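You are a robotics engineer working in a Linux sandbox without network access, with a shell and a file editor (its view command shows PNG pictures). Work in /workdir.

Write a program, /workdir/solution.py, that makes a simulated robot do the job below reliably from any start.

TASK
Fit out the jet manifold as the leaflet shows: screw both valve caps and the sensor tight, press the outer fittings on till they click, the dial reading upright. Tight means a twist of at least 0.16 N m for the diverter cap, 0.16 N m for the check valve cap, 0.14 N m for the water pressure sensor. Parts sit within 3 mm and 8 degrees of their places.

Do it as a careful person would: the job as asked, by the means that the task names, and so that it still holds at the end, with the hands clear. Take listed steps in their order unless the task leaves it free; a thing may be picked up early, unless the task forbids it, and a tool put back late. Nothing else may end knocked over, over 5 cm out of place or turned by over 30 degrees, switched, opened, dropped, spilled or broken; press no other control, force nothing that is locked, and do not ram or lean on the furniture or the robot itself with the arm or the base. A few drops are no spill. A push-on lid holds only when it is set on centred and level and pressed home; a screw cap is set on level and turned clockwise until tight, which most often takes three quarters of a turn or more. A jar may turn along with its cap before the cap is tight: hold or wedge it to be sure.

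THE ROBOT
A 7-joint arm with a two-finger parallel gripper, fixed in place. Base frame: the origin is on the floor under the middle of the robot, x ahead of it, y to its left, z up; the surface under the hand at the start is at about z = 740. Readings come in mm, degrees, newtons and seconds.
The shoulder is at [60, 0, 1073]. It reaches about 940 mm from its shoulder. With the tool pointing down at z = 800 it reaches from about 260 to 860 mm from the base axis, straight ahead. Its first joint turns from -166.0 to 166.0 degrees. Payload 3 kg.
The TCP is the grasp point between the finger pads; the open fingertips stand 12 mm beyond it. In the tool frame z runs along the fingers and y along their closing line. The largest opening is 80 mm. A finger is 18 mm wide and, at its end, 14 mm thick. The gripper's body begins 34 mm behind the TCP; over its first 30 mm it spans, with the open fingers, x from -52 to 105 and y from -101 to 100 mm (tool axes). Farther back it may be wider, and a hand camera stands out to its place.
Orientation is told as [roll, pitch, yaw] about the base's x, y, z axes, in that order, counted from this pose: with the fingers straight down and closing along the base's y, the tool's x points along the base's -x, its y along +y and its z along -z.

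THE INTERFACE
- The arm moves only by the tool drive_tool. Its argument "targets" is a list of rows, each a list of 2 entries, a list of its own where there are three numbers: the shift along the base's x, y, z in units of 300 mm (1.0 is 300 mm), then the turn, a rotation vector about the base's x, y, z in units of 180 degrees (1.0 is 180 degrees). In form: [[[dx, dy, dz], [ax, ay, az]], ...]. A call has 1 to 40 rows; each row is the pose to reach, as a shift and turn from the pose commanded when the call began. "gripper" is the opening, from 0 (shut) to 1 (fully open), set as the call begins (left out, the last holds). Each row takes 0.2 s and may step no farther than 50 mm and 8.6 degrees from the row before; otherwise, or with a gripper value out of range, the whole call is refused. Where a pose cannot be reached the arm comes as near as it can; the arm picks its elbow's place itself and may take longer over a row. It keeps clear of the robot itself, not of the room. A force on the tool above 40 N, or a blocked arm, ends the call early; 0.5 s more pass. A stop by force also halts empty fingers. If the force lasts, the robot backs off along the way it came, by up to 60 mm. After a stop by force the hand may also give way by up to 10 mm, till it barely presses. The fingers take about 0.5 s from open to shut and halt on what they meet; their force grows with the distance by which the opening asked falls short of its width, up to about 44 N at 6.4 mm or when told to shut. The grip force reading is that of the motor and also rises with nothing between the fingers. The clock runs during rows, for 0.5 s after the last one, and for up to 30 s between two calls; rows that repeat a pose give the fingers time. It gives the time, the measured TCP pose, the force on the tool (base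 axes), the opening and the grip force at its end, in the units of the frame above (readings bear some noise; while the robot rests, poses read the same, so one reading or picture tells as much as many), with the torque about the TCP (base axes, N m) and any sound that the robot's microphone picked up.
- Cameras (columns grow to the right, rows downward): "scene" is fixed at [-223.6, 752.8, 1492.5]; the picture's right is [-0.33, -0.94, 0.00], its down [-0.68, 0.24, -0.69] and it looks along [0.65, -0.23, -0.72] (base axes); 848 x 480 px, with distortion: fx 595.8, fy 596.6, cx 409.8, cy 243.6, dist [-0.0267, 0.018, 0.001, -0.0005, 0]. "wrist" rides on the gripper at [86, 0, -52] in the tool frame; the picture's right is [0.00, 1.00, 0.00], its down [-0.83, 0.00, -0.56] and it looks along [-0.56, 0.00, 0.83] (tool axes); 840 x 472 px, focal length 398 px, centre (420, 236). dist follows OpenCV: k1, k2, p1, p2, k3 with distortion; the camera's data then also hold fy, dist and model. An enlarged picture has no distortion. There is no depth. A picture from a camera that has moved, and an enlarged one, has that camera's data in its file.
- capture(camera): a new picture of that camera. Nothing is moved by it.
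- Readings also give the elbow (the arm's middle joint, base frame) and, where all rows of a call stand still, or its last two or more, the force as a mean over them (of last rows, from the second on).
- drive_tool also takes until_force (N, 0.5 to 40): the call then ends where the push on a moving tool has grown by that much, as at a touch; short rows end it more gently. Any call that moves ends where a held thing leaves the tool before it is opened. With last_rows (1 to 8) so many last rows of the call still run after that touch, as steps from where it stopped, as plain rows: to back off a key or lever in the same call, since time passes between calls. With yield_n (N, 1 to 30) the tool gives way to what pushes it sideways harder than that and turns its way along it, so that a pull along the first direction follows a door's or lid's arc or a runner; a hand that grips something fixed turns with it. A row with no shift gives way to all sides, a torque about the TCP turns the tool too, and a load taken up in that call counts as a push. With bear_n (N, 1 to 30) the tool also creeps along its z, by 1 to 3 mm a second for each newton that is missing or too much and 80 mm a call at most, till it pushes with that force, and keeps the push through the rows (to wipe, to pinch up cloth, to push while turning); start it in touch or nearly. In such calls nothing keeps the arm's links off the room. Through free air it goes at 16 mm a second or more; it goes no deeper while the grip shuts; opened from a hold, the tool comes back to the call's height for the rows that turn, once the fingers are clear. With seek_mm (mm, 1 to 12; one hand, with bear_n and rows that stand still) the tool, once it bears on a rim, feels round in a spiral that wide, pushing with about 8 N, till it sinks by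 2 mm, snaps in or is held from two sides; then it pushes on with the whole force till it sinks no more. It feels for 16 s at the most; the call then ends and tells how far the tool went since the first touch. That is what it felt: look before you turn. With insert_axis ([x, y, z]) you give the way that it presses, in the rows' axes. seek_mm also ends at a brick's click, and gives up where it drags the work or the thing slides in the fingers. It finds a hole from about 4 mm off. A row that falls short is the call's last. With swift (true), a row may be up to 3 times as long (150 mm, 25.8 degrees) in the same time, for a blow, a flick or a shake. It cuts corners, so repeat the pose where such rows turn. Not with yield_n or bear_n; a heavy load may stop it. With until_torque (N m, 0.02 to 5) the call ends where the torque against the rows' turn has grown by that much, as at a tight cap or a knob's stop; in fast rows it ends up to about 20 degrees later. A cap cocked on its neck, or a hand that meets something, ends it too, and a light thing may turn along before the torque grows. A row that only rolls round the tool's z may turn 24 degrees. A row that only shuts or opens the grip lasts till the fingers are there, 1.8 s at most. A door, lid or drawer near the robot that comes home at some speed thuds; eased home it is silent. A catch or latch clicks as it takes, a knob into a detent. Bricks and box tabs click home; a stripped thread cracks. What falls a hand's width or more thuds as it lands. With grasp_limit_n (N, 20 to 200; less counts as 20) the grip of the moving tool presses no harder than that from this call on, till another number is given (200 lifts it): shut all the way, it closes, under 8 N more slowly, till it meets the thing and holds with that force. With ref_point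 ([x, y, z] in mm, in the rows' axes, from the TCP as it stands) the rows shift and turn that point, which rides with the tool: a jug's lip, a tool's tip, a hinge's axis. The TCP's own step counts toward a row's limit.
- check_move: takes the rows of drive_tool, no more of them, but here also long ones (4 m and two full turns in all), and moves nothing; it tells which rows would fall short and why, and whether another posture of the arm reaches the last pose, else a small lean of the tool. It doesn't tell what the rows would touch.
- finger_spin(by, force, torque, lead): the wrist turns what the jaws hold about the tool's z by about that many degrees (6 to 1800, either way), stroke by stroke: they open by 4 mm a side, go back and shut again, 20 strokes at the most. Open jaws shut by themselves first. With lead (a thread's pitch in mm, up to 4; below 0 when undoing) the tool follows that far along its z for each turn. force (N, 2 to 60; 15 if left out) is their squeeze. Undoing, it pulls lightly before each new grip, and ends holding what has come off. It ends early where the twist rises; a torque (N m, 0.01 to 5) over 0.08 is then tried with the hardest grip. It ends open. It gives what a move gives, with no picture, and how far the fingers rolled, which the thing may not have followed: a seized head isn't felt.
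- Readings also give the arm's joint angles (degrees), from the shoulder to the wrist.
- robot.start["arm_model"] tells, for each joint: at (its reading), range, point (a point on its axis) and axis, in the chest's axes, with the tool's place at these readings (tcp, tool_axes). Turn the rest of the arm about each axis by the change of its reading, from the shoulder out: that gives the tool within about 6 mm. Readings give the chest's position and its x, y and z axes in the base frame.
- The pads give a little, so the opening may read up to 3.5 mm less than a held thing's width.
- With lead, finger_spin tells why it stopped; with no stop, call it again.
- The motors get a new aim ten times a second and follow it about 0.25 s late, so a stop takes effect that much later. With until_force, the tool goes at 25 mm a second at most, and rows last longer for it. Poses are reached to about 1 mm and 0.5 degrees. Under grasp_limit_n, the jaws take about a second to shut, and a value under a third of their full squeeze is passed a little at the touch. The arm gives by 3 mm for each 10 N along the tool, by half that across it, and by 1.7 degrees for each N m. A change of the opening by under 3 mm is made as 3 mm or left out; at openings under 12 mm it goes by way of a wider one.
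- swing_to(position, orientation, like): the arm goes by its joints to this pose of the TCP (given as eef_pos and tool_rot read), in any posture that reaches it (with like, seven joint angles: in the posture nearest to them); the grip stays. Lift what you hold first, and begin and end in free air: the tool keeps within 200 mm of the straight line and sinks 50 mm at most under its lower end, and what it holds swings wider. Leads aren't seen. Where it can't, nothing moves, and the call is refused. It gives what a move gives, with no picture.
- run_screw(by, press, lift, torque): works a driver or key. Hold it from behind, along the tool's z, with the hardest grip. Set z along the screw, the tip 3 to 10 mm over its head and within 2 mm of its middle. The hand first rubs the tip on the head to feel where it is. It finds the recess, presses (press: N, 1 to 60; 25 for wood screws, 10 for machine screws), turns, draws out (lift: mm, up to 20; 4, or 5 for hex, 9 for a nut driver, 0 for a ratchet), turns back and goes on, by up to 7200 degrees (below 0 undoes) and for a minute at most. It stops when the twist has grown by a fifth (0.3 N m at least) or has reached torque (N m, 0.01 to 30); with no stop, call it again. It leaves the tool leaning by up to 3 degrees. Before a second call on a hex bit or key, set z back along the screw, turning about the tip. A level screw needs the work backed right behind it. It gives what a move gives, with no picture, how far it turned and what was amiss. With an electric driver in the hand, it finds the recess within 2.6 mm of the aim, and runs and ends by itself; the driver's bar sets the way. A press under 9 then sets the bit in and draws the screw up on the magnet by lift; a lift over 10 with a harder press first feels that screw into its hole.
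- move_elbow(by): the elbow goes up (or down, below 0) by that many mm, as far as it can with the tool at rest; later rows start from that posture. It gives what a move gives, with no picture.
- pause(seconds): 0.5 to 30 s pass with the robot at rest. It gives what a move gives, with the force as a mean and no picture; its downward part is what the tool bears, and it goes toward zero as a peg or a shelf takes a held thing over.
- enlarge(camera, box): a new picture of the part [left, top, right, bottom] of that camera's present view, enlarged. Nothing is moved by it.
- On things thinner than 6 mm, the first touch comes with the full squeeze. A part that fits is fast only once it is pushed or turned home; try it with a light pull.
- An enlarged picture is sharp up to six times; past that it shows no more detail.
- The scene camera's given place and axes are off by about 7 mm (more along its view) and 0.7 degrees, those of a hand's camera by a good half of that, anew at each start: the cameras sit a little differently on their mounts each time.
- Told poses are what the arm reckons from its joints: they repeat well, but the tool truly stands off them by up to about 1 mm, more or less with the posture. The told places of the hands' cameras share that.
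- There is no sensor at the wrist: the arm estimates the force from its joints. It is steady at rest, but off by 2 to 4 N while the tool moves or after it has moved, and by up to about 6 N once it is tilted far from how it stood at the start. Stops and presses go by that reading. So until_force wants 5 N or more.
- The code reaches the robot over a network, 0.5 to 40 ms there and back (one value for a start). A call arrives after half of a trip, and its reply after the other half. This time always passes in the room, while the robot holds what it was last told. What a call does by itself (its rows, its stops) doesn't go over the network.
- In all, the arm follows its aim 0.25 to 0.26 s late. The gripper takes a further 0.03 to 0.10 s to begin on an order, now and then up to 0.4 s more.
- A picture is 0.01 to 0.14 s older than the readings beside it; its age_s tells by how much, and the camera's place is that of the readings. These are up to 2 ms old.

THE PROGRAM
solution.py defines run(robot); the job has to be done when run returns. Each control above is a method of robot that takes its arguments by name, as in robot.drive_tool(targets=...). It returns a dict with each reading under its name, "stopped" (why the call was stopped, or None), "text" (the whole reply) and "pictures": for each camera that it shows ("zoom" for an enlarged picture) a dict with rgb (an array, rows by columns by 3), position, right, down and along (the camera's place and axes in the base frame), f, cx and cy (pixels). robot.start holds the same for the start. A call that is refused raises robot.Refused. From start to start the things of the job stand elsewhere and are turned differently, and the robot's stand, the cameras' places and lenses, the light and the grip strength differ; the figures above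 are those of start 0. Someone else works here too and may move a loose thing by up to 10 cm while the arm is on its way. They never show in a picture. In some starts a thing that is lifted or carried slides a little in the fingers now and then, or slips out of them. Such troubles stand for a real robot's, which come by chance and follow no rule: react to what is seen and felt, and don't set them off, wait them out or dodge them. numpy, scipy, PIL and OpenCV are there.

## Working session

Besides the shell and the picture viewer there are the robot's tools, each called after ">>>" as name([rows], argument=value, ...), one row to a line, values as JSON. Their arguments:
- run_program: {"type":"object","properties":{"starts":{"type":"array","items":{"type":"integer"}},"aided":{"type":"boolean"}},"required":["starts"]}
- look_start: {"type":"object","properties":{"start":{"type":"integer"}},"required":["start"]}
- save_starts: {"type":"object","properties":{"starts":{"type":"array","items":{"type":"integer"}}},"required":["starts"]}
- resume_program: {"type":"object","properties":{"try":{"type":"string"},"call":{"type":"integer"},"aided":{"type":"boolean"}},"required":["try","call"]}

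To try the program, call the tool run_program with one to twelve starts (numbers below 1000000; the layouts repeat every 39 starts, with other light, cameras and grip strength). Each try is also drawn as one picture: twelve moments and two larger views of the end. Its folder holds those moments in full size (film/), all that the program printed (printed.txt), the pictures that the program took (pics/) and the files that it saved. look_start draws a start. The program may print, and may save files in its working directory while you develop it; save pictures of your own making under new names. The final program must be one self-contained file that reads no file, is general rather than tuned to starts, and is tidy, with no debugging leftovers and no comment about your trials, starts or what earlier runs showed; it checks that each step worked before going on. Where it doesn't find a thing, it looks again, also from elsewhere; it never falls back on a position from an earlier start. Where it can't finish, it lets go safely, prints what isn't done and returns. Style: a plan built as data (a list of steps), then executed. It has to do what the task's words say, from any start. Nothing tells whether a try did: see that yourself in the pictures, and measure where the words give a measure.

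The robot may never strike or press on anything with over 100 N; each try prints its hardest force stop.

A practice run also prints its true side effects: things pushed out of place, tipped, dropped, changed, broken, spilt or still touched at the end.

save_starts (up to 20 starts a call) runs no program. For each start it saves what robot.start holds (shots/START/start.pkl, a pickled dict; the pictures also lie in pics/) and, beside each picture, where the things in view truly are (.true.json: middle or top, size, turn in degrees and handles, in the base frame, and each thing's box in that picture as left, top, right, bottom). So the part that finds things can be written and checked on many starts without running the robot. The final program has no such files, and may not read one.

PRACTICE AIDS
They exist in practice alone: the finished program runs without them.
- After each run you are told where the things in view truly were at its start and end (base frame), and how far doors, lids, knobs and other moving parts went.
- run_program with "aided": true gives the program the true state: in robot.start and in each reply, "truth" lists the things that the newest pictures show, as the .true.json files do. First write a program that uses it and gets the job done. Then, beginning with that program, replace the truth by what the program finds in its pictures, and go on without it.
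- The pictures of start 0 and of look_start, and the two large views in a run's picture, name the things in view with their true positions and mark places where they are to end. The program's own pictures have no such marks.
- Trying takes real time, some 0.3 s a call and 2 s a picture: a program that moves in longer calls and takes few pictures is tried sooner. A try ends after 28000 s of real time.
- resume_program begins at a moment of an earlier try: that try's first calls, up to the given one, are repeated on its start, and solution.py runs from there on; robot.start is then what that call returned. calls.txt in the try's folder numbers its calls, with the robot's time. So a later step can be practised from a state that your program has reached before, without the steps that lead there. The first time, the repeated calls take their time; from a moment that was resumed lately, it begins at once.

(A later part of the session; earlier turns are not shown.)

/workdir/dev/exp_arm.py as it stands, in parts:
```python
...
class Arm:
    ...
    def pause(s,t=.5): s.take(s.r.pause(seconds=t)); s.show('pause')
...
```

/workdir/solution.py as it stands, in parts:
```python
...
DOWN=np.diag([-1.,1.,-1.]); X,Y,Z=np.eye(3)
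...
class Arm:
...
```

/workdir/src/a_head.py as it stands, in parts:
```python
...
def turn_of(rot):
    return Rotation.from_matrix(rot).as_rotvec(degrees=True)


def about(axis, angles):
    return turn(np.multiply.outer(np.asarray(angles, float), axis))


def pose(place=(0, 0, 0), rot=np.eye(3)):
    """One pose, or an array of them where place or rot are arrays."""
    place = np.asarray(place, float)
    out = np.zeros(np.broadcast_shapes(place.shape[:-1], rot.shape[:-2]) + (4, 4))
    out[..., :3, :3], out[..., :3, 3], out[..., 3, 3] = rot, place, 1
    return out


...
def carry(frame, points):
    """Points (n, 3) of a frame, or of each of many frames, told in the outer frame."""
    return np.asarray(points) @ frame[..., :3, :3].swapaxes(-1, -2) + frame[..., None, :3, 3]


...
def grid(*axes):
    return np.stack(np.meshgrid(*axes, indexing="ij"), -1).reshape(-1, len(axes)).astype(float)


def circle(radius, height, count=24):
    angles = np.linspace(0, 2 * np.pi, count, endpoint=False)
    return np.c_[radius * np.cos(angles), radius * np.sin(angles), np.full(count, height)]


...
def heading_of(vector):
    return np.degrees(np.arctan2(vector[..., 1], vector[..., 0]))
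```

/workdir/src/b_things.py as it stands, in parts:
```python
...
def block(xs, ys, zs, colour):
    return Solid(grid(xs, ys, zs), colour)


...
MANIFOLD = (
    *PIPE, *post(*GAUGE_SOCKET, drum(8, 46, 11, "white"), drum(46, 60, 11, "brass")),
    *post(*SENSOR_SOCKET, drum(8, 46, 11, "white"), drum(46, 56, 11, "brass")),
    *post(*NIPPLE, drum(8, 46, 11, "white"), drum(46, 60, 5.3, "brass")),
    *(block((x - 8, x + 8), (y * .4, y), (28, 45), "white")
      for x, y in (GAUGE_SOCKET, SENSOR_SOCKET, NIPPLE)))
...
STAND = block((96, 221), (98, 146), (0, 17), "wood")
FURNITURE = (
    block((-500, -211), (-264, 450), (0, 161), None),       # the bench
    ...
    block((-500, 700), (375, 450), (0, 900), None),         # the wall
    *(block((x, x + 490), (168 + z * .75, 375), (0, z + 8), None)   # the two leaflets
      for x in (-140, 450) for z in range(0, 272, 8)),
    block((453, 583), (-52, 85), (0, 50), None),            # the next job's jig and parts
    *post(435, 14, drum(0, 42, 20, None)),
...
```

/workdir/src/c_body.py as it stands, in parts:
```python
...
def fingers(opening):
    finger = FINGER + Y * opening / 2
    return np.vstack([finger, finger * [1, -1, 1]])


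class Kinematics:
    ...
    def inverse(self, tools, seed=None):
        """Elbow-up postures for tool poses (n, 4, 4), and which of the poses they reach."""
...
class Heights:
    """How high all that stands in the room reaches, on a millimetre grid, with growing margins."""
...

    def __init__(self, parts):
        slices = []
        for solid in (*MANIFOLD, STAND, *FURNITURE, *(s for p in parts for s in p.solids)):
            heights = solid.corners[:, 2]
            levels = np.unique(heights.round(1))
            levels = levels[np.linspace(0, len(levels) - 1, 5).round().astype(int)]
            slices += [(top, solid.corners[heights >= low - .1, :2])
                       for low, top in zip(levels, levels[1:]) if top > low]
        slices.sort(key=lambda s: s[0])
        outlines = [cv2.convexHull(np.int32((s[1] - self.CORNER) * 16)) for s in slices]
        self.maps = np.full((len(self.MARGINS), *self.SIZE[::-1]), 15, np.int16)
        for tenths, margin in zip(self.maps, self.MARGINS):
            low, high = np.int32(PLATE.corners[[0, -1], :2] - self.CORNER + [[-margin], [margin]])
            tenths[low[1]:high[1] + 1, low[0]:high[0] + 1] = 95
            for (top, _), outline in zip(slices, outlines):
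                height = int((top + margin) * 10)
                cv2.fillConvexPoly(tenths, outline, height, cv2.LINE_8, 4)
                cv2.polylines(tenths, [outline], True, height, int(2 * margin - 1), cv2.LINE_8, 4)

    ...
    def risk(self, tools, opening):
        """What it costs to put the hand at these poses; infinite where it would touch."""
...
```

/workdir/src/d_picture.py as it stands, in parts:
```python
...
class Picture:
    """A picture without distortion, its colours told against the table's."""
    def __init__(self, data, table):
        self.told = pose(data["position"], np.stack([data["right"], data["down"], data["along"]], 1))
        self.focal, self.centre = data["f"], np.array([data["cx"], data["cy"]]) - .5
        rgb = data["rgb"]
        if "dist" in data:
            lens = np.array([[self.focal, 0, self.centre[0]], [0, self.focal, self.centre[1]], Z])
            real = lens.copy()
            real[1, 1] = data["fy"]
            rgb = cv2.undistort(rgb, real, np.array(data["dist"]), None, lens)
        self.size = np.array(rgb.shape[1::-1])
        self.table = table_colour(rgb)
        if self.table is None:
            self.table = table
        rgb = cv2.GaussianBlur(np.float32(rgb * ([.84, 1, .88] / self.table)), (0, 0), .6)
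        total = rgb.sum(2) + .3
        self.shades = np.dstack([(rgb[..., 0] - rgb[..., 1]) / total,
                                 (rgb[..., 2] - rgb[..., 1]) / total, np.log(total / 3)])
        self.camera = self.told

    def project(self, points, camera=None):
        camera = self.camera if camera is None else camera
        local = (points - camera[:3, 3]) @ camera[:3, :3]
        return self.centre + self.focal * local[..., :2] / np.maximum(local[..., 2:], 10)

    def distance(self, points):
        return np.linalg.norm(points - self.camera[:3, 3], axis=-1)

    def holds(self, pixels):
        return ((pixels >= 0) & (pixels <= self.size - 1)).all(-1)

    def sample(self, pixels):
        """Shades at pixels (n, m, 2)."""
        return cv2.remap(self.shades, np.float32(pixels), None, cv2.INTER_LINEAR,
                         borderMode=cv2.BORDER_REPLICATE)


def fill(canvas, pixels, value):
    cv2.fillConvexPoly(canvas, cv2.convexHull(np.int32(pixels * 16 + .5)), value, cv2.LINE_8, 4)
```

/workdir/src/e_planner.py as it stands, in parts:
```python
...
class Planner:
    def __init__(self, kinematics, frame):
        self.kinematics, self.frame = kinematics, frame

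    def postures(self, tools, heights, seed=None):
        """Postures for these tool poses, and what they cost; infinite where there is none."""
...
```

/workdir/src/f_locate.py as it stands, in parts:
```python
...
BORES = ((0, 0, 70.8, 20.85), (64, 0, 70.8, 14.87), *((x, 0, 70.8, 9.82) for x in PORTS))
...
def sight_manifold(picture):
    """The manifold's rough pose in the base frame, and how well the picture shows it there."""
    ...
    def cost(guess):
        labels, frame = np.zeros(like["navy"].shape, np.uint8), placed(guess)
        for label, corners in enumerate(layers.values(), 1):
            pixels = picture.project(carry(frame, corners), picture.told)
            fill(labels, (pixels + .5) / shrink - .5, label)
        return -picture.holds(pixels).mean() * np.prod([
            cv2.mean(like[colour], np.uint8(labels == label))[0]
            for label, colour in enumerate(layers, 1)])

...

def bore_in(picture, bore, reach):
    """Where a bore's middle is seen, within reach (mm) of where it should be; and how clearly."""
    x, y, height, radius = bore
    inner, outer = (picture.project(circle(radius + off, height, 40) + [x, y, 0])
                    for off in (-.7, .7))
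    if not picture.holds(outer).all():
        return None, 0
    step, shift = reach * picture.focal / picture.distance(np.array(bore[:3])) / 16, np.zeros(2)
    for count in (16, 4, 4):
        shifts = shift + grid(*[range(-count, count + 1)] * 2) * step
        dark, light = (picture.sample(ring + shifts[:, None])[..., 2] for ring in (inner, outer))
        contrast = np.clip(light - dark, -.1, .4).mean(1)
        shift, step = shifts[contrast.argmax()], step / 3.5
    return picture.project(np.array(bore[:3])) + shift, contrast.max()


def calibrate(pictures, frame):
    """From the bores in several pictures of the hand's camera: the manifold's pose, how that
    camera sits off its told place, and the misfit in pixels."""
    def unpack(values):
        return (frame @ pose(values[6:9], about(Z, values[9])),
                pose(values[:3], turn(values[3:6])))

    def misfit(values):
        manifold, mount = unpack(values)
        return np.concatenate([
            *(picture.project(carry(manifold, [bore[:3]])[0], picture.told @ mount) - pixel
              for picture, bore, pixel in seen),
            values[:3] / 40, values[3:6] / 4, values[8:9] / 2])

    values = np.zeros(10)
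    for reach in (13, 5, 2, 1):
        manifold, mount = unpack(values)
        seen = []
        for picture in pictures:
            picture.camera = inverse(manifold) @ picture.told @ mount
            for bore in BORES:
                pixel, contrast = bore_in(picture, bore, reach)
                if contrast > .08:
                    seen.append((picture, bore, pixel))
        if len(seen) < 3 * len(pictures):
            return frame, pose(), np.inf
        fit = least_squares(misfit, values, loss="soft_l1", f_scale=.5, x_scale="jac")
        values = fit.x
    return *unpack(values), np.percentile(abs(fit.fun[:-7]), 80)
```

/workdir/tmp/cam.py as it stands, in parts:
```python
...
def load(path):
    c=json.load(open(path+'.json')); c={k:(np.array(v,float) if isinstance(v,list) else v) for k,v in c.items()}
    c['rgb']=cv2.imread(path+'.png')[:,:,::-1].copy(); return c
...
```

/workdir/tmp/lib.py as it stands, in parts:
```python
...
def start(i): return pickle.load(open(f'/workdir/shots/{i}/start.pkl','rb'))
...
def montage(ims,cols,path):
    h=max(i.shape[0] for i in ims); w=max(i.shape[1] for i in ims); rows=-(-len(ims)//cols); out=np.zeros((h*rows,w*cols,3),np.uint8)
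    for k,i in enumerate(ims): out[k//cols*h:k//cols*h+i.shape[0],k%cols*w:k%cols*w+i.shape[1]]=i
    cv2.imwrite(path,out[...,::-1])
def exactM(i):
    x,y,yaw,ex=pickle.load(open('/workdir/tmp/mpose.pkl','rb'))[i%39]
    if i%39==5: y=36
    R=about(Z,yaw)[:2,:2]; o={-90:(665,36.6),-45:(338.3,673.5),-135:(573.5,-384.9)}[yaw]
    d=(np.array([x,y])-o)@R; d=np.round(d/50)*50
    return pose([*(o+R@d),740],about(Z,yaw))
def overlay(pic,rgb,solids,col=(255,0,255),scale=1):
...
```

```bash
cd /workdir; cat > tmp/f2.py <<'E'
exec(open('tmp/lib.py').read())
for i in range(39):
    M=exactM(i); t=time.time(); p=Picture(start(i)['pictures']['scene'],None); F,s=sight_manifold(p)
    d=inverse(M)@F@pose([88,0,0]); print(i,(d[:2,3]-[88,0]).round(),heading_of(d[:3,0]).round(1),round(s,2),round(time.time()-t,1),end=' | ' if i%3<2 else '\n')
E
python3 tmp/f2.py
```

```text
0 [ -9. -25.] 1.0 0.26 1.0 | 1 [-16.  -2.] -1.5 0.28 0.8 | 2 [ 7. -0.] -1.4 0.33 0.8
3 [-1. -8.] -0.7 0.33 0.8 | 4 [2. 8.] -1.3 0.39 0.9 | 5 [24. -3.] -3.1 0.28 0.8
6 [ 9. -3.] -0.4 0.31 0.8 | 7 [ 2. -3.] -1.6 0.3 0.8 | 8 [-1. -3.] -0.5 0.23 0.8
9 [0. 1.] -1.0 0.34 0.8 | 10 [11. -0.] -0.9 0.33 0.8 | 11 [-1. 10.] -0.7 0.4 0.8
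12 [-1.  8.] 0.9 0.38 0.8 | 13 [ 26. -19.] -0.0 0.3 0.8 | 14 [-9. 19.] -1.1 0.41 0.8
15 [-2. 20.] 1.3 0.26 0.7 | 16 [-6. -3.] 1.0 0.28 0.8 | 17 [ 8. -1.] -0.3 0.3 0.8
18 [ 0. 10.] -1.3 0.35 0.8 | 19 [-13.  -2.] -4.0 0.25 0.8 | 20 [11. -9.] -1.6 0.32 0.8
21 [22. -1.] 0.1 0.32 0.8 | 22 [-3.  4.] 0.7 0.42 0.9 | 23 [-6.  7.] -0.8 0.32 0.8
24 [ 6. -3.] -2.3 0.39 0.8 | 25 [-1. -5.] -3.6 0.28 0.8 | 26 [22.  0.] -0.6 0.39 0.8
27 [2. 3.] 0.2 0.26 0.8 | 28 [ 0. -9.] -0.9 0.36 0.8 | 29 [11. 10.] -4.2 0.35 0.8
30 [15.  5.] 0.5 0.38 0.8 | 31 [ 5. 11.] -3.6 0.25 0.8 | 32 [-5.  0.] 0.3 0.29 0.9
33 [ 0. 10.] -2.5 0.3 0.8 | 34 [-1.  7.] 0.0 0.34 0.8 | 35 [  8. -15.] -1.0 0.37 0.8
36 [16. -6.] -1.2 0.32 0.8 | 37 [-9. 15.] 0.9 0.36 0.9 | 38 [-19. -10.] 0.0 0.31 0.8
```

```bash
cd /workdir; python3 - <<'E'
s=open('/workdir/src/f_locate.py').read()
old=s[s.index("def bore_in("):s.index("def calibrate(")]
new='''def bores_in(picture, bores, reach):
    """How far from where they should be, within reach (mm), some bores are seen; how clearly."""
    inner, outer = (picture.project(np.vstack([circle(radius + off, height, 40) + [x, y, 0]
                                               for x, y, height, radius in bores]))
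                    for off in (-.7, .7))
    step = reach * picture.focal / picture.distance(np.mean(bores, 0)[:3]) / 24
    shift = np.zeros(2)
    for count in (24, 4, 4):
        shifts = shift + grid(*[range(-count, count + 1)] * 2) * step
        dark, light = (picture.sample(ring + shifts[:, None])[..., 2] for ring in (inner, outer))
        contrast = np.clip(light - dark, -.1, .4).mean(1)
        shift, step = shifts[contrast.argmax()], step / 3.5
    return shift, contrast.max() * picture.shows(outer).all()


'''
s=s.replace(old,new)
old=s[s.index("    for reach in (13, 5, 2, 1):"):s.index("        if len(seen) <")]
new='''    for reach in (25, 6, 2, 1):
        manifold, mount = unpack(values)
        seen = []
        for picture in pictures:
            picture.camera = inverse(manifold) @ picture.told @ mount
            for bores in [BORES] if reach > 10 else [[bore] for bore in BORES]:
                shift, contrast = bores_in(picture, bores, reach)
                seen += [(picture, bore, picture.project(np.array(bore[:3])) + shift)
                         for bore in bores if contrast > .05]
'''
s=s.replace(old,new).replace("len(seen) < 3 * len(pictures)","len(seen) < 12").replace("picture.holds(","picture.shows(")
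open('/workdir/src/f_locate.py','w').write(s)
s=open('/workdir/src/d_picture.py').read()
s=s.replace('''        self.camera = self.told

''','''        self.camera = self.told
        self.open = np.ones(rgb.shape[:2], np.uint8)     # where the hand is not in the way

''').replace('''    def holds(self, pixels):
        return ((pixels >= 0) & (pixels <= self.size - 1)).all(-1)
''','''    def shows(self, pixels):
        cells = np.int32(np.clip(pixels + .5, 0, self.size - 1))
        inside = ((pixels >= 0) & (pixels <= self.size - 1)).all(-1)
        return inside & (self.open[cells[..., 1], cells[..., 0]] > 0)
''')
open('/workdir/src/d_picture.py','w').write(s)
s=open('/workdir/src/c_body.py').read()
s=s.replace('''    def __init__(self, parts):
        slices = []
        for solid in (*MANIFOLD, STAND, *FURNITURE, *(s for p in parts for s in p.solids)):''','''    def __init__(self, solids):
        slices = []
        for solid in (*MANIFOLD, *FURNITURE, *solids):''')
open('/workdir/src/c_body.py','w').write(s)
s=open('/workdir/src/b_things.py').read()
s=s.replace('''    *(block((x, x + 490), (168 + z * .75, 375), (0, z + 8), None)   # the two leaflets
      for x in (-140, 450) for z in range(0, 272, 8)),
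''','''    *leaflet(440, 165, 500),                                # the next job's leaflet
''').replace('''FURNITURE = (''','''

def leaflet(x, y, width=425):
    """A leaflet that leans back from its foot, whose left end is at x, y."""
    return [block((x, x + width), (y + z * .75, 400), (0, z + 6), None) for z in range(0, 272, 6)]


FURNITURE = (''').replace('"wood")\n\n\n\ndef','"wood")\n\n\ndef')
open('/workdir/src/b_things.py','w').write(s)
E
cat > src/h_eyes.py <<'E'
# ---------------------------------------------------------------- looking

# The views of a survey: the point looked at, the heading and dip of the gaze, the distance.
SURVEY = (((88, 0, 40), 90, 70, 380), ((20, 40, 30), 25, 62, 330), ((-20, -180, 0), 90, 80, 350),
          ((260, -180, 0), 90, 80, 350), ((170, 40, 30), 155, 62, 330),
          ((260, 110, 0), 90, 72, 330), ((-30, 110, 0), 90, 72, 330))


class Eyes:
    """Takes pictures with the hand's camera and tells their places in the manifold's frame."""

    def __init__(self, arm, planner):
        self.arm, self.planner = arm, planner
        pictures = arm.robot.start["pictures"]
        self.scene = Picture(pictures["scene"], np.array([146., 178, 164]))
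        first = Picture(pictures["wrist"], self.scene.table)
        self.table, self.seat = first.table, inverse(arm.measured) @ first.told
        self.mount = pose()

    def place(self, picture):
        picture.camera = inverse(self.arm.frame) @ picture.told @ self.mount
        return picture

    def shoot(self):
        picture = Picture(self.arm.robot.capture(camera="wrist")["pictures"]["wrist"], self.table)
        self.table = picture.table
        for finger in np.split(fingers(self.arm.width), 2):
            padded = (finger[:, None] + grid(*[(-1.5, 1.5)] * 3)).reshape(-1, 3)
            fill(picture.open, picture.project(padded, self.seat @ self.mount), 0)
        return self.place(picture)

    def view(self, point, heading, dip, distance):
        """The tool's pose from which its camera gazes at a point."""
        rot = about(Z, heading) @ about(Y, dip - 56) @ DOWN
        return pose(point - rot @ (self.seat[:3, 2] * distance + self.seat[:3, 3]), rot)

    def look(self, point, heading, dip, distance, heights):
        """A picture from the view that is nearest to the one asked and that the arm can reach."""
        changes = grid(range(-60, 61, 15), (0, -8, -16, 10), (0, 40, -40))
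        tools = np.stack([self.view(np.array(point, float), *change + (heading, dip, distance))
                          for change in changes])
        joints, cost = self.planner.postures(tools, heights)
        cost += np.linalg.norm(changes / (25, 8, 40), axis=1) + 3 * heights.risk(tools, 80)
        if not np.isfinite(cost.min()):
            raise Mishap("no view can be reached")
        self.arm.travel(tools[cost.argmin()], joints[cost.argmin()], heights)
        return self.shoot()
E
sed -i 's/    def __init__(self, kinematics, frame):/    def __init__(self, arm):/; s/        self.kinematics, self.frame = kinematics, frame/        self.arm, self.kinematics = arm, arm.kinematics/; s/self\.frame/self.arm.frame/g' src/e_planner.py
cat > dev/s1.py <<'E'
import pickle
class Tap:
    def __init__(s,robot): s.r=robot; s.start=robot.start; s.Refused=robot.Refused; s.shots=[]; s.truth={}
    def __getattr__(s,name):
        def call(**k):
            o=getattr(s.r,name)(**k)
            if name in('capture','enlarge'):
                d=list(o['pictures'].values())[0]; s.shots.append(d)
            return o
        return call
def run(robot):
    tap=Tap(robot); arm=Arm(tap); planner=Planner(arm); eyes=Eyes(arm,planner)
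    arm.frame,score=sight_manifold(eyes.scene); rough=arm.frame
    heights=Heights([STAND,*leaflet(-200,150,560)])
    P=[]
    for k,v in enumerate(SURVEY):
        P.append(eyes.look(*v,heights))
        if k==0:
            arm.frame,score2=sight_manifold(P[0]); second=arm.frame
    F,mount,e=calibrate(P,arm.frame)
    pickle.dump(dict(shots=tap.shots,rough=rough,second=second,frame=F,mount=mount,seat=eyes.seat,start=robot.start),open('survey.pkl','wb'))
    print(round(score2,2),F[:3,3].round(1),heading_of(F[:3,0]).round(2),round(e,2))
E
cat > tmp/mk.sh <<'E'
#!/bin/bash
cd /workdir; for f in src/[a-x]_*.py "$@"; do cat $f; echo; echo; done > solution.py; python3 -c "import ast;ast.parse(open('solution.py').read())"
E
chmod +x tmp/mk.sh; tmp/mk.sh dev/s1.py
```

```text
(no output)
```

>>> run_program(starts=[0,28], aided=true)

```text
start 0: the program ran to its end; ended at 19 s after 14 calls; force stops 0; side effects: none; picture: runs/016_start0/film.png
truly, at the start (base frame, mm): diverter gate middle [402.0, 418.0, 778.0], turned -41.0 degrees; stem gland middle [275.0, 752.0, 751.0], turned -131.0 degrees; check valve poppet middle [103.0, 568.0, 763.0], turned 103.0 degrees; coil spring middle [358.0, 812.0, 759.0], turned 131.0 degrees; diverter cap middle [417.0, 308.0, 748.0], turned -163.0 degrees; valve handwheel middle [174.0, 715.0, 752.0], turned -72.0 degrees; check valve cap middle [240.0, 583.0, 755.0], turned -135.0 degrees; hose barb middle [337.0, 457.0, 751.0], turned 104.0 degrees; hose barb middle [211.0, 453.0, 751.0], turned 14.0 degrees; hose barb middle [592.0, 548.0, 751.0], turned 38.0 degrees; blanking stopper middle [502.0, 492.0, 752.0], turned 143.0 degrees; pressure gauge middle [662.0, 592.0, 760.0], turned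 123.0 degrees; water pressure sensor middle [297.0, 643.0, 763.0], turned 59.0 degrees; drain cap middle [515.0, 361.0, 750.0], turned -69.0 degrees; small capacitor middle [560.0, 282.0, 772.0], turned -45.0 degrees; capacitor boot middle [597.0, 230.0, 751.0], turned -45.0 degrees
truly, at the end (base frame, mm): diverter gate middle [402.0, 418.0, 778.0], turned -41.0 degrees; stem gland middle [275.0, 752.0, 751.0], turned -131.0 degrees; check valve poppet middle [103.0, 568.0, 763.0], turned 103.0 degrees; coil spring middle [358.0, 812.0, 759.0], turned 131.0 degrees; diverter cap middle [417.0, 308.0, 748.0], turned -163.0 degrees; valve handwheel middle [174.0, 715.0, 752.0], turned -72.0 degrees; check valve cap middle [240.0, 583.0, 755.0], turned -135.0 degrees; hose barb middle [337.0, 457.0, 751.0], turned 104.0 degrees; hose barb middle [211.0, 453.0, 751.0], turned 14.0 degrees; hose barb middle [592.0, 548.0, 751.0], turned 38.0 degrees; blanking stopper middle [502.0, 492.0, 752.0], turned 143.0 degrees; pressure gauge middle [662.0, 592.0, 760.0], turned 123.0 degrees; water pressure sensor middle [297.0, 643.0, 763.0], turned 59.0 degrees; drain cap middle [515.0, 361.0, 750.0], turned -69.0 degrees; manifold leaflet middle [559.0, 847.0, 873.0], turned -45.0 degrees; gauge stand middle [537.0, 647.0, 748.0], turned -45.0 degrees
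0.4 [339.2 670.9 734.7] -45.04 0.47

start 28: the program ran to its end; ended at 19 s after 14 calls; force stops 0; side effects: none; picture: runs/016_start28/film.png
truly, at the start (base frame, mm): diverter gate middle [302.0, 328.0, 778.0], turned 67.0 degrees; stem gland middle [523.0, 666.0, 751.0], turned 123.0 degrees; check valve poppet middle [441.0, 349.0, 763.0], turned -69.0 degrees; coil spring middle [446.0, 634.0, 759.0], turned 14.0 degrees; diverter cap middle [732.0, 271.0, 748.0], turned 142.0 degrees; valve handwheel middle [406.0, 455.0, 752.0], turned 61.0 degrees; check valve cap middle [499.0, 313.0, 755.0], turned 25.0 degrees; hose barb middle [629.0, 317.0, 751.0], turned 174.0 degrees; hose barb middle [304.0, 530.0, 751.0], turned 107.0 degrees; hose barb middle [374.0, 602.0, 751.0], turned -128.0 degrees; blanking stopper middle [233.0, 399.0, 752.0], turned -42.0 degrees; pressure gauge middle [599.0, 563.0, 761.0], turned 40.0 degrees; water pressure sensor middle [565.0, 603.0, 755.0], turned 69.0 degrees; drain cap middle [474.0, 157.0, 750.0], turned -131.0 degrees
truly, at the end (base frame, mm): diverter gate middle [302.0, 328.0, 778.0], turned 67.0 degrees; stem gland middle [523.0, 666.0, 751.0], turned 123.0 degrees; check valve poppet middle [441.0, 349.0, 763.0], turned -69.0 degrees; coil spring middle [446.0, 634.0, 759.0], turned 14.0 degrees; diverter cap middle [732.0, 271.0, 748.0], turned 142.0 degrees; valve handwheel middle [406.0, 455.0, 752.0], turned 61.0 degrees; check valve cap middle [499.0, 313.0, 755.0], turned 25.0 degrees; hose barb middle [629.0, 317.0, 751.0], turned 174.0 degrees; hose barb middle [304.0, 530.0, 751.0], turned 107.0 degrees; hose barb middle [374.0, 602.0, 751.0], turned -128.0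 degrees; blanking stopper middle [233.0, 399.0, 752.0], turned -42.0 degrees; pressure gauge middle [599.0, 563.0, 761.0], turned 40.0 degrees; water pressure sensor middle [565.0, 603.0, 755.0], turned 69.0 degrees; drain cap middle [474.0, 157.0, 750.0], turned -131.0 degrees; manifold leaflet middle [730.0, 675.0, 873.0], turned -45.0 degrees; gauge stand middle [678.0, 506.0, 748.0], turned -45.0 degrees
0.39 [480.8 532.  739.7] -45.06 0.25
```

```bash
cd /workdir; cat >> tmp/lib.py <<'E'
def survey(i,recal=True):
    d=pickle.load(open(sorted(glob.glob(f'/workdir/runs/*_start{i}/survey.pkl'))[-1],'rb'))
    P=[]; table=Picture(d['start']['pictures']['scene'],None).table
    for s in d['shots']:
        p=Picture(s,table); p.rgb=s['rgb']; P.append(p)
        for finger in np.split(fingers(80),2):
            fill(p.open,p.project((finger[:,None]+grid(*[(-1.5,1.5)]*3)).reshape(-1,3),d['seat']),0)
    if recal: d['frame'],d['mount'],d['e']=calibrate(P,d['second'])
    for p in P: p.camera=inverse(d['frame'])@p.told@d['mount']
    return P,d
E
cat > tmp/q.py <<'E'
exec(open('tmp/lib.py').read())
i=int(sys.argv[1]); P,d=survey(i); print(d['frame'][:3,3],d['second'][:3,3],d['mount'][:3,3],turn_of(d['mount'][:3,:3]),d['e'],d['seat'][:3,3])
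ims=[]
for p in P:
    print(p.focal,p.camera[:3,3].round(),[ (s.round(1).tolist(),round(float(c),2)) for s,c in (bores_in(p,[b],2) for b in BORES)])
    im=overlay(p,p.rgb.copy(),(*MANIFOLD,PLATE,STAND)); im[p.open==0]//=2; ims.append(im)
montage(ims,2,'tmp/a.png')
E
python3 tmp/q.py 0
```

```text
[339.16047777 670.93276448 734.69757005] [341.52853778 668.97030517 740.        ] [ 0.67401786 -1.43366506  3.58743784] [ 0.06517217  0.27571713 -0.20017726] 0.47340323324776823 [ 86.7906675   -0.14181288 -51.84843222]
397.7 [  77. -156.  398.] [([0.4, 0.0], 0.33), ([0.2, 0.2], 0.36), ([0.4, 0.3], 0.39), ([0.0, 0.5], 0.38), ([0.2, 0.6], 0.37), ([0.0, 0.6], 0.38)]
397.7 [-119.  -24.  322.] [([0.0, -0.8], 0.37), ([-0.0, -0.8], 0.37), ([0.2, -0.6], 0.4), ([-0.1, -0.4], 0.39), ([-0.1, -0.2], 0.37), ([-0.3, -0.0], 0.36)]
397.7 [ -21. -243.  346.] [([-0.0, -1.8], 0.0), ([-1.0, -1.6], 0.0), ([-1.4, -1.5], 0.0), ([-1.6, -1.8], 0.0), ([-2.0, -1.7], 0.0), ([-1.3, -1.9], 0.0)]
397.7 [ 257. -245.  346.] [([0.8, -0.9], 0.0), ([0.0, 0.9], 0.0), ([2.0, -1.2], 0.0), ([-1.8, 0.0], 0.0), ([-2.0, -0.3], 0.0), ([-2.3, -0.7], 0.0)]
397.7 [313. -30. 322.] [([0.4, 0.2], 0.29), ([0.4, -0.0], 0.37), ([0.4, 0.0], 0.39), ([0.6, 0.1], 0.4), ([-0.1, -0.1], 0.4), ([0.2, -0.4], 0.4)]
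397.7 [262. -39. 297.] [([-1.0, 1.6], 0.0), ([0.2, 0.5], 0.4), ([-0.7, 0.2], 0.4), ([-0.3, -0.0], 0.4), ([-0.7, 0.2], 0.4), ([-0.5, 0.1], 0.4)]
397.7 [ 14. -48. 333.] [([0.3, 0.0], 0.38), ([0.7, 0.2], 0.39), ([-0.4, -0.1], 0.4), ([-0.1, -0.1], 0.4), ([-0.3, -0.1], 0.4), ([-0.2, -0.2], 0.4)]
```

View /workdir/tmp/a.png

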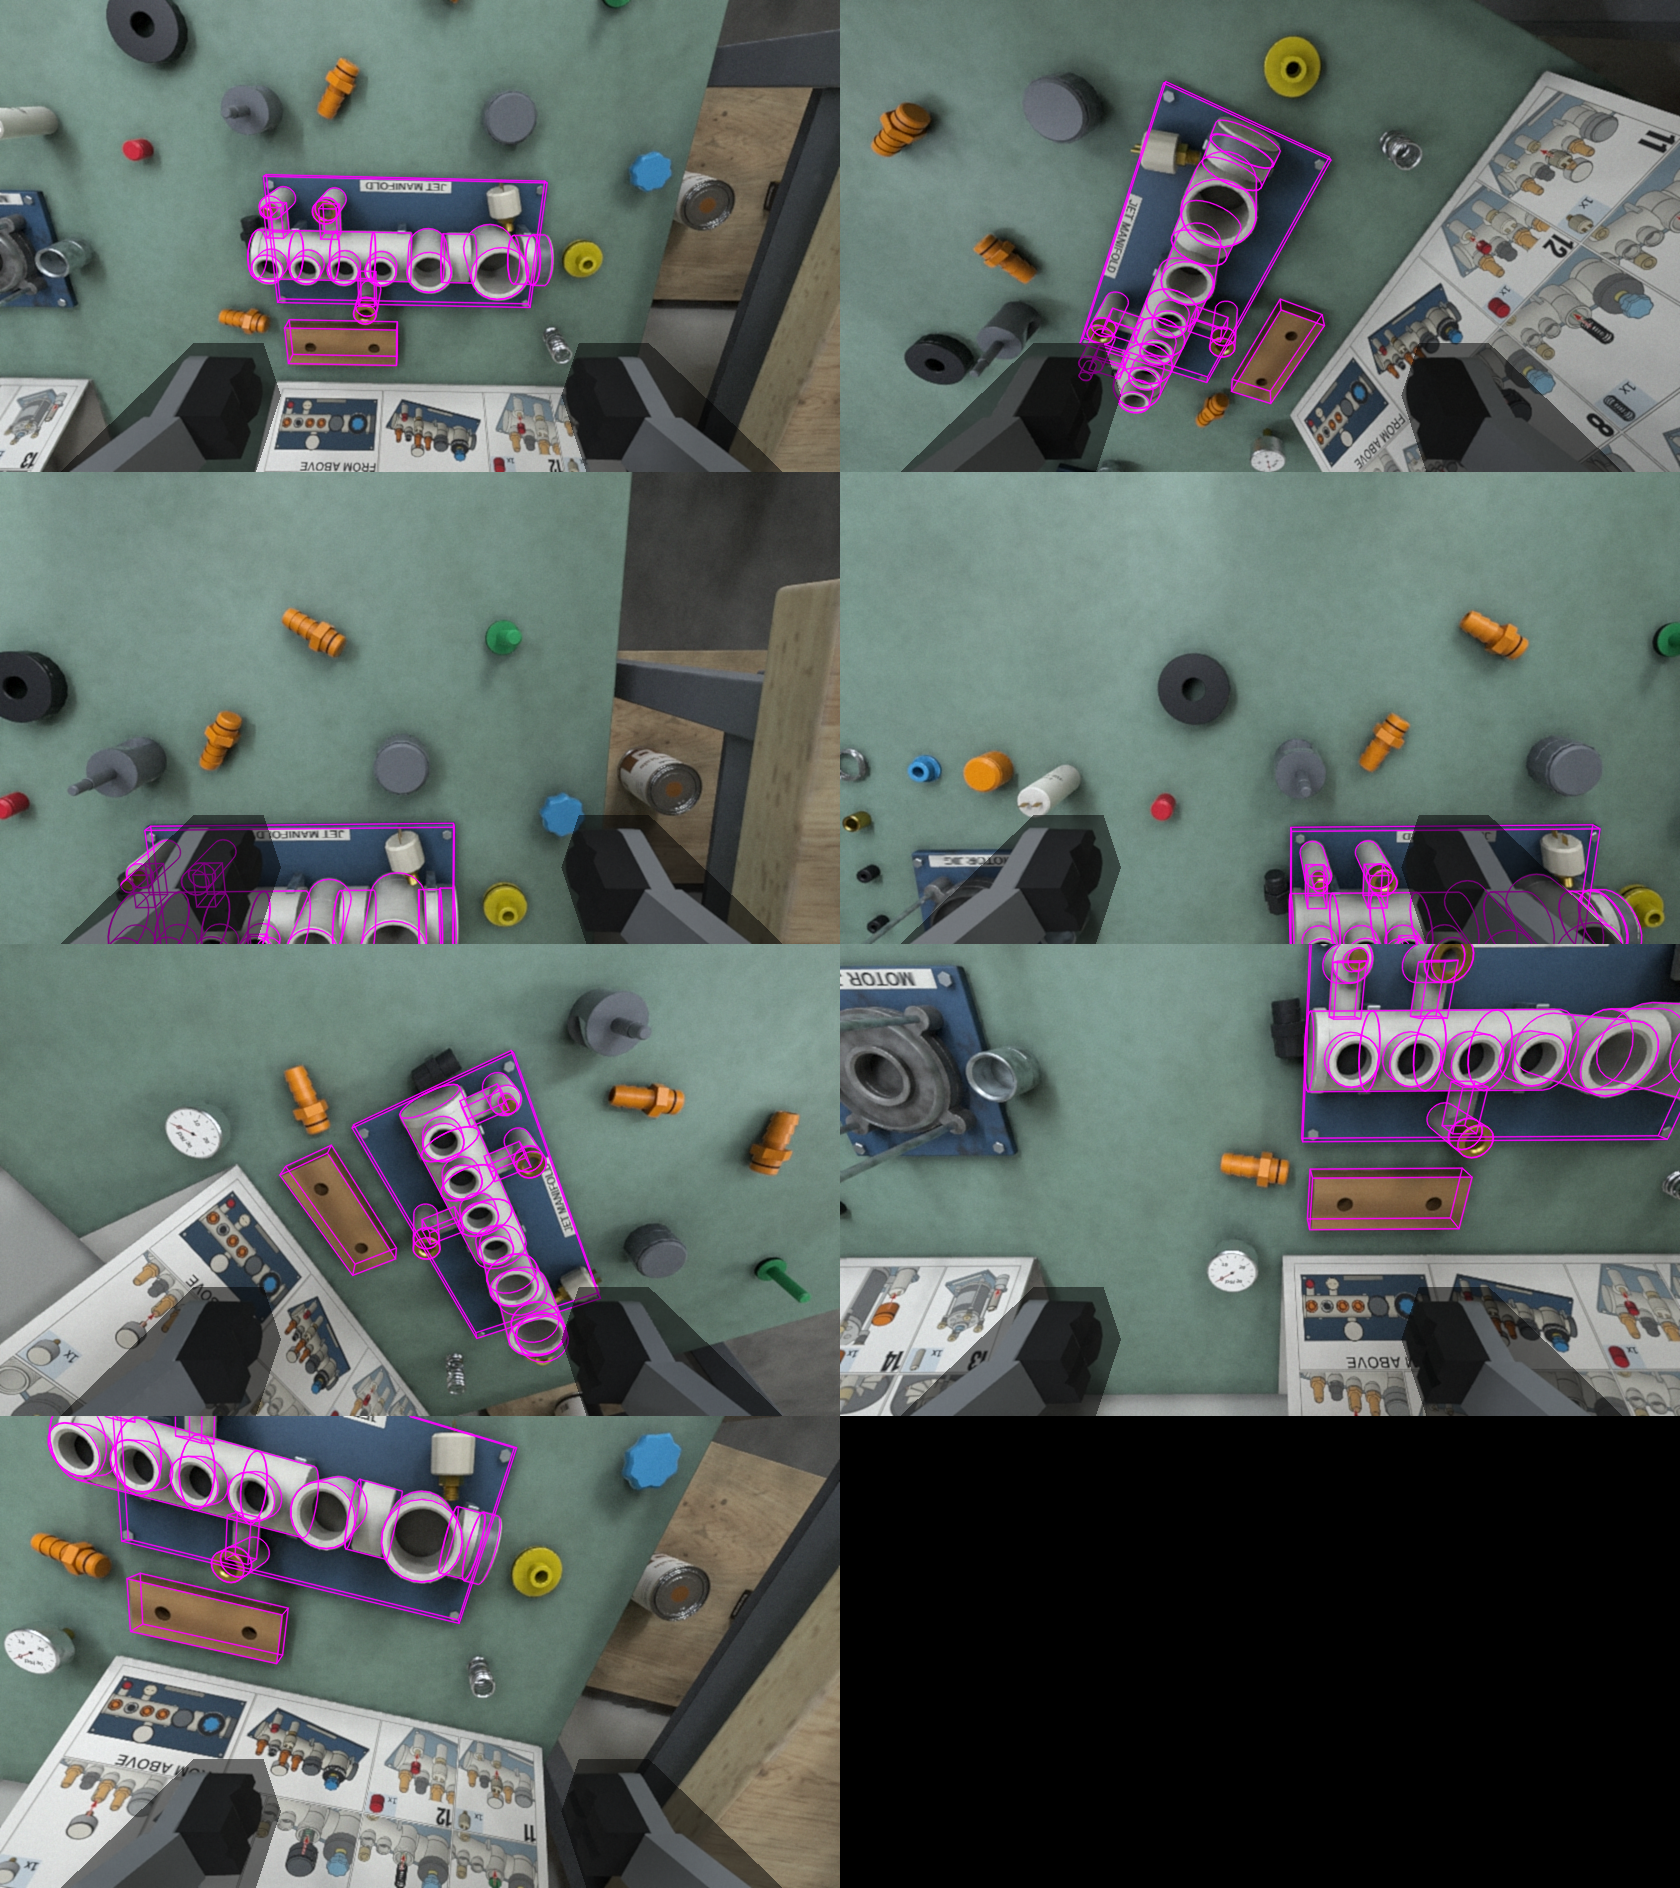

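```bash
cd /workdir; python3 - <<'E'
s=open('/workdir/src/h_eyes.py').read()
s=s.replace('''          ((260, 110, 0), 90, 72, 330), ((-30, 110, 0), 90, 72, 330))
''','''          ((260, 110, 0), 90, 72, 330), ((-30, 110, 0), 90, 72, 330))
CLOSE_VIEWS = (((70, 0, 72), 0, 56, 190), ((105, 0, 72), 90, 56, 190),
               ((140, 0, 72), 180, 56, 190), ((105, 0, 72), 270, 56, 190))
''').replace('''    def shoot(self):
''','''    def shoot(self):
        self.arm.note(self.arm.robot.pause(seconds=.5))
''')
open('/workdir/src/h_eyes.py','w').write(s)
s=open('/workdir/src/f_locate.py').read()
s=s.replace('''            *(picture.project(carry(manifold, [bore[:3]])[0], picture.told @ mount) - pixel
              for picture, bore, pixel in seen),
            values[:3] / 40, values[3:6] / 4, values[8:9] / 2])''','''            *(picture.project(carry(manifold, [bore[:3]])[0], picture.told @ mount) - pixel
              for picture, bore, pixel in seen),
            values[:3] / 20, values[3:6] / 2, values[8:9] * 2])''')
open('/workdir/src/f_locate.py','w').write(s)
E
sed -i 's/enumerate(SURVEY)/enumerate(SURVEY+CLOSE_VIEWS)/' dev/s1.py; tmp/mk.sh dev/s1.py
```

```text
(no output)
```

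>>> run_program(starts=[0,5,11,20], aided=true)

```text
start 0: the program ran to its end; ended at 40 s after 33 calls; force stops 0; side effects: none; picture: runs/017_start0/film.png
truly, at the start (base frame, mm): diverter gate middle [402.0, 418.0, 778.0], turned -41.0 degrees; stem gland middle [275.0, 752.0, 751.0], turned -131.0 degrees; check valve poppet middle [103.0, 568.0, 763.0], turned 103.0 degrees; coil spring middle [358.0, 812.0, 759.0], turned 131.0 degrees; diverter cap middle [417.0, 308.0, 748.0], turned -163.0 degrees; valve handwheel middle [174.0, 715.0, 752.0], turned -72.0 degrees; check valve cap middle [240.0, 583.0, 755.0], turned -135.0 degrees; hose barb middle [337.0, 457.0, 751.0], turned 104.0 degrees; hose barb middle [211.0, 453.0, 751.0], turned 14.0 degrees; hose barb middle [592.0, 548.0, 751.0], turned 38.0 degrees; blanking stopper middle [502.0, 492.0, 752.0], turned 143.0 degrees; pressure gauge middle [662.0, 592.0, 760.0], turned 123.0 degrees; water pressure sensor middle [297.0, 643.0, 763.0], turned 59.0 degrees; drain cap middle [515.0, 361.0, 750.0], turned -69.0 degrees; small capacitor middle [560.0, 282.0, 772.0], turned -45.0 degrees; capacitor boot middle [597.0, 230.0, 751.0], turned -45.0 degrees
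truly, at the end (base frame, mm): diverter gate middle [402.0, 418.0, 778.0], turned -41.0 degrees; stem gland middle [275.0, 752.0, 751.0], turned -131.0 degrees; check valve poppet middle [103.0, 568.0, 763.0], turned 103.0 degrees; coil spring middle [358.0, 812.0, 759.0], turned 131.0 degrees; diverter cap middle [417.0, 308.0, 748.0], turned -163.0 degrees; valve handwheel middle [174.0, 715.0, 752.0], turned -72.0 degrees; check valve cap middle [240.0, 583.0, 755.0], turned -135.0 degrees; hose barb middle [337.0, 457.0, 751.0], turned 104.0 degrees; hose barb middle [211.0, 453.0, 751.0], turned 14.0 degrees; hose barb middle [592.0, 548.0, 751.0], turned 38.0 degrees; blanking stopper middle [502.0, 492.0, 752.0], turned 143.0 degrees; water pressure sensor middle [297.0, 643.0, 763.0], turned 59.0 degrees; drain cap middle [515.0, 361.0, 750.0], turned -69.0 degrees; gauge stand middle [537.0, 647.0, 748.0], turned -45.0 degrees; manifold leaflet middle [559.0, 847.0, 873.0], turned -45.0 degrees; small capacitor middle [560.0, 282.0, 772.0], turned -45.0 degrees
0.4 [339.1 671.6 740.1] -45.1 0.69

start 5: the program ran to its end; ended at 41 s after 33 calls; force stops 0; side effects: none; picture: runs/017_start5/film.png
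truly, at the start (base frame, mm): diverter gate middle [486.0, 102.0, 778.0], turned 33.0 degrees; stem gland middle [689.0, 182.0, 751.0], turned 118.0 degrees; check valve poppet middle [620.0, 14.0, 763.0], turned 96.0 degrees; coil spring middle [624.0, 127.0, 759.0], turned -35.0 degrees; diverter cap middle [431.0, -158.0, 748.0], turned 19.0 degrees; valve handwheel middle [839.0, 77.0, 752.0], turned -35.0 degrees; check valve cap middle [616.0, -210.0, 755.0], turned -105.0 degrees; hose barb middle [613.0, 76.0, 751.0], turned 76.0 degrees; hose barb middle [526.0, -113.0, 751.0], turned 105.0 degrees; hose barb middle [492.0, -34.0, 751.0], turned -173.0 degrees; blanking stopper middle [675.0, -216.0, 752.0], turned 177.0 degrees; pressure gauge middle [798.0, -313.0, 760.0], turned 173.0 degrees; water pressure sensor middle [769.0, -8.0, 763.0], turned 165.0 degrees; drain cap middle [546.0, -239.0, 750.0], turned -172.0 degrees
truly, at the end (base frame, mm): diverter gate middle [486.0, 102.0, 778.0], turned 33.0 degrees; stem gland middle [689.0, 182.0, 751.0], turned 118.0 degrees; check valve poppet middle [620.0, 14.0, 763.0], turned 96.0 degrees; coil spring middle [624.0, 127.0, 759.0], turned -35.0 degrees; diverter cap middle [431.0, -158.0, 748.0], turned 19.0 degrees; valve handwheel middle [839.0, 77.0, 752.0], turned -35.0 degrees; check valve cap middle [616.0, -210.0, 755.0], turned -105.0 degrees; hose barb middle [613.0, 76.0, 751.0], turned 76.0 degrees; hose barb middle [526.0, -113.0, 751.0], turned 105.0 degrees; hose barb middle [492.0, -34.0, 751.0], turned -173.0 degrees; blanking stopper middle [675.0, -216.0, 752.0], turned 177.0 degrees; pressure gauge middle [798.0, -313.0, 760.0], turned 173.0 degrees; water pressure sensor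 middle [769.0, -8.0, 763.0], turned 165.0 degrees; drain cap middle [546.0, -239.0, 750.0], turned -172.0 degrees; gauge stand middle [837.0, -122.0, 748.0], turned -90.0 degrees; manifold leaflet middle [994.0, -65.0, 873.0], turned -90.0 degrees
0.37 [715.2  35.5 740.1] -90.08 0.4

start 11: the program ran to its end; ended at 41 s after 33 calls; force stops 0; side effects: none; picture: runs/017_start11/film.png
truly, at the start (base frame, mm): diverter gate middle [495.0, 92.0, 778.0], turned -165.0 degrees; stem gland middle [674.0, 121.0, 751.0], turned -106.0 degrees; check valve poppet middle [577.0, 60.0, 763.0], turned -100.0 degrees; coil spring middle [555.0, -56.0, 759.0], turned -157.0 degrees; diverter cap middle [699.0, -243.0, 748.0], turned -28.0 degrees; valve handwheel middle [697.0, 187.0, 752.0], turned 90.0 degrees; check valve cap middle [454.0, -84.0, 755.0], turned 131.0 degrees; hose barb middle [686.0, -329.0, 751.0], turned 35.0 degrees; hose barb middle [580.0, -325.0, 751.0], turned -76.0 degrees; hose barb middle [440.0, -190.0, 751.0], turned 39.0 degrees; blanking stopper middle [801.0, -233.0, 752.0], turned 135.0 degrees; pressure gauge middle [794.0, -83.0, 763.0], turned -91.0 degrees; water pressure sensor middle [542.0, -202.0, 755.0], turned 174.0 degrees; drain cap middle [506.0, 16.0, 750.0], turned 110.0 degrees
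truly, at the end (base frame, mm): diverter gate middle [495.0, 92.0, 778.0], turned -165.0 degrees; stem gland middle [674.0, 121.0, 751.0], turned -106.0 degrees; check valve poppet middle [577.0, 60.0, 763.0], turned -100.0 degrees; coil spring middle [555.0, -56.0, 759.0], turned -157.0 degrees; diverter cap middle [699.0, -243.0, 748.0], turned -28.0 degrees; valve handwheel middle [697.0, 187.0, 752.0], turned 90.0 degrees; check valve cap middle [454.0, -84.0, 755.0], turned 131.0 degrees; hose barb middle [686.0, -329.0, 751.0], turned 35.0 degrees; hose barb middle [580.0, -325.0, 751.0], turned -76.0 degrees; hose barb middle [440.0, -190.0, 751.0], turned 39.0 degrees; blanking stopper middle [801.0, -233.0, 752.0], turned 135.0 degrees; pressure gauge middle [794.0, -83.0, 763.0], turned -91.0 degrees; water pressure sensor middle [542.0, -202.0, 755.0], turned 174.0 degrees; drain cap middle [506.0, 16.0, 750.0], turned 110.0 degrees; gauge stand middle [794.0, -119.0, 748.0], turned -91.0 degrees; manifold leaflet middle [948.0, -70.0, 873.0], turned -90.0 degrees
0.44 [665.4  35.5 740.1] -90.05 0.62

start 20: the program ran to its end; ended at 40 s after 33 calls; force stops 0; side effects: none; picture: runs/017_start20/film.png
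truly, at the start (base frame, mm): diverter gate middle [666.0, 247.0, 778.0], turned 40.0 degrees; stem gland middle [518.0, 19.0, 751.0], turned 140.0 degrees; check valve poppet middle [536.0, 249.0, 763.0], turned -149.0 degrees; coil spring middle [589.0, 251.0, 759.0], turned 46.0 degrees; diverter cap middle [634.0, -268.0, 748.0], turned 71.0 degrees; valve handwheel middle [767.0, 266.0, 752.0], turned -101.0 degrees; check valve cap middle [520.0, 152.0, 755.0], turned 55.0 degrees; hose barb middle [788.0, -141.0, 751.0], turned 43.0 degrees; hose barb middle [714.0, -156.0, 751.0], turned 178.0 degrees; hose barb middle [413.0, -170.0, 751.0], turned 49.0 degrees; blanking stopper middle [762.0, 136.0, 752.0], turned -55.0 degrees; pressure gauge middle [638.0, -180.0, 760.0], turned -8.0 degrees; water pressure sensor middle [746.0, -46.0, 763.0], turned 27.0 degrees; drain cap middle [798.0, 73.0, 750.0], turned -93.0 degrees; gauge stand middle [787.0, -22.0, 748.0], turned -90.0 degrees; small capacitor middle [545.0, -297.0, 772.0], turned -90.0 degrees
truly, at the end (base frame, mm): diverter gate middle [666.0, 247.0, 778.0], turned 40.0 degrees; stem gland middle [518.0, 19.0, 751.0], turned 140.0 degrees; check valve poppet middle [536.0, 249.0, 763.0], turned -149.0 degrees; coil spring middle [589.0, 251.0, 759.0], turned 46.0 degrees; diverter cap middle [634.0, -268.0, 748.0], turned 71.0 degrees; valve handwheel middle [767.0, 266.0, 752.0], turned -101.0 degrees; check valve cap middle [520.0, 152.0, 755.0], turned 55.0 degrees; hose barb middle [714.0, -156.0, 751.0], turned 178.0 degrees; hose barb middle [413.0, -170.0, 751.0], turned 49.0 degrees; blanking stopper middle [762.0, 136.0, 752.0], turned -55.0 degrees; pressure gauge middle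 [638.0, -180.0, 760.0], turned -8.0 degrees; water pressure sensor middle [746.0, -46.0, 763.0], turned 27.0 degrees; drain cap middle [798.0, 73.0, 750.0], turned -93.0 degrees; gauge stand middle [787.0, -22.0, 748.0], turned -90.0 degrees; manifold leaflet middle [934.0, 80.0, 873.0], turned -89.0 degrees; small capacitor middle [545.0, -297.0, 772.0], turned -90.0 degrees
0.45 [664.5 135.7 739.8] -90.02 0.62
```

```bash
cd /workdir; cat > tmp/q.py <<'E'
exec(open('tmp/lib.py').read())
for i in map(int,sys.argv[1:]):
  P,d=survey(i); print(i,d['frame'][:3,3].round(1),d['mount'][:3,3].round(1),turn_of(d['mount'][:3,:3]).round(2),d['e'])
  for k,p in enumerate(P):
    r=[(s/p.focal*p.distance(np.array(b[:3]))) for b in BORES for s,c in [bores_in(p,[b],2)] if c>.05]
    if r: print('  ',k,p.camera[:3,3].round(),len(r),np.mean(r,0).round(2),np.std(r,0).round(2))
  F,m,e=calibrate(P[7:],d['second']); print('   close only',F[:3,3].round(1),m[:3,3].round(1),turn_of(m[:3,:3]).round(2),e)
E
python3 tmp/q.py 0 5 11 20
```

```text
0 [339.1 671.6 740.1] [ 1.1  1.1 -1.1] [ 0.03  0.26 -0.16] 0.6936686530244742
   0 [  78. -156.  397.] 6 [ 0.17 -0.07] [0.15 0.08]
   1 [-119.  -24.  322.] 6 [-0.03  0.17] [0.08 0.26]
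   4 [313. -32. 322.] 6 [ 0.53 -0.06] [0.23 0.24]
   5 [261. -40. 297.] 5 [-0.4   0.09] [0.29 0.06]
   6 [ 12. -50. 333.] 6 [-0.15 -0.3 ] [0.33 0.16]
   7 [-34.   1. 230.] 6 [0.23 0.12] [0.22 0.32]
   8 [ 105. -109.  230.] 6 [0.12 0.05] [0.33 0.05]
   9 [248.  -6. 231.] 6 [ 0.03 -0.08] [0.33 0.16]
   10 [110. 104. 230.] 6 [-0.05  0.02] [0.57 0.25]
   close only [339.5 672.  740. ] [ 3.   2.  -1.7] [ 0.31 -0.23  0.  ] 0.5501383856567885
5 [715.2  35.5 740.1] [-0.9  4.3  2. ] [-0.11 -0.36 -0.01] 0.3958349939109894
   0 [ 105. -130.  397.] 6 [ 0.13 -0.1 ] [0.06 0.05]
   1 [-123.  -26.  321.] 6 [0.18 0.1 ] [0.08 0.29]
   4 [302. -33. 321.] 6 [-0.01 -0.07] [0.16 0.1 ]
   5 [255. -40. 296.] 5 [-0.06  0.21] [0.19 0.15]
   6 [-35.   7. 313.] 5 [-0.08 -0.03] [0.46 0.15]
   7 [-38.  -4. 230.] 6 [-0.01  0.1 ] [0.25 0.17]
   8 [  98. -108.  230.] 6 [-0.08  0.09] [0.06 0.07]
   9 [237.  -8. 230.] 6 [ 0.25 -0.11] [0.1  0.12]
   10 [101.  96. 230.] 6 [-0.34 -0.07] [0.3  0.16]
   close only [716.2  35.4 740. ] [0.5 4.9 1.8] [ 0.06 -0.73  0.43] 0.3834618742811358
11 [665.4  35.5 740.1] [-1.  -0.4 -6.5] [ 0.26 -0.28 -0.25] 0.6248452402108685
   0 [  85. -124.  402.] 6 [-0.06  0.2 ] [0.06 0.05]
   1 [-127.  -22.  326.] 6 [ 0.16 -0.14] [0.14 0.21]
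   4 [312. -27. 326.] 5 [ 0.4  -0.32] [0.33 0.15]
   5 [258.   6. 319.] 5 [-0.31  0.11] [0.24 0.24]
   6 [-30.   9. 319.] 5 [ 0.03 -0.31] [0.35 0.25]
   7 [-42.   4. 234.] 6 [0.06 0.22] [0.08 0.21]
   8 [ 102. -107.  234.] 6 [0.27 0.09] [0.24 0.09]
   9 [248.   2. 234.] 6 [ 0.   -0.28] [0.32 0.28]
   10 [103. 113. 234.] 6 [-0.42  0.17] [0.32 0.19]
   close only [665.9  35.6 740. ] [ 0.6  0.4 -6.8] [ 0.51 -0.65 -0.03] 0.6131882059866712
20 [664.5 135.7 739.8] [5.7 3.3 3.8] [0.12 0.11 0.18] 0.6150400256454193
   0 [  88. -136.  393.] 6 [0.23 0.2 ] [0.2  0.09]
   1 [-114.  -19.  319.] 6 [-0.01  0.06] [0.25 0.12]
   4 [310. -35. 319.] 6 [ 0.52 -0.41] [0.24 0.07]
   5 [260.   7. 310.] 5 [-0.08  0.38] [0.1  0.11]
   6 [-31.   9. 311.] 5 [-0.55 -0.12] [0.27 0.18]
   7 [-27.   4. 227.] 5 [-0.06  0.12] [0.2  0.08]
   8 [ 103. -105.  228.] 6 [ 0.41 -0.  ] [0.19 0.09]
   9 [247.  -9. 227.] 6 [ 0.11 -0.23] [0.35 0.06]
   10 [116.  99. 227.] 6 [-0.1  -0.04] [0.46 0.21]
   close only [664.2 135.8 740. ] [6.9 3.8 3.4] [ 0.23 -0.22  0.01] 0.5420524163946538
```

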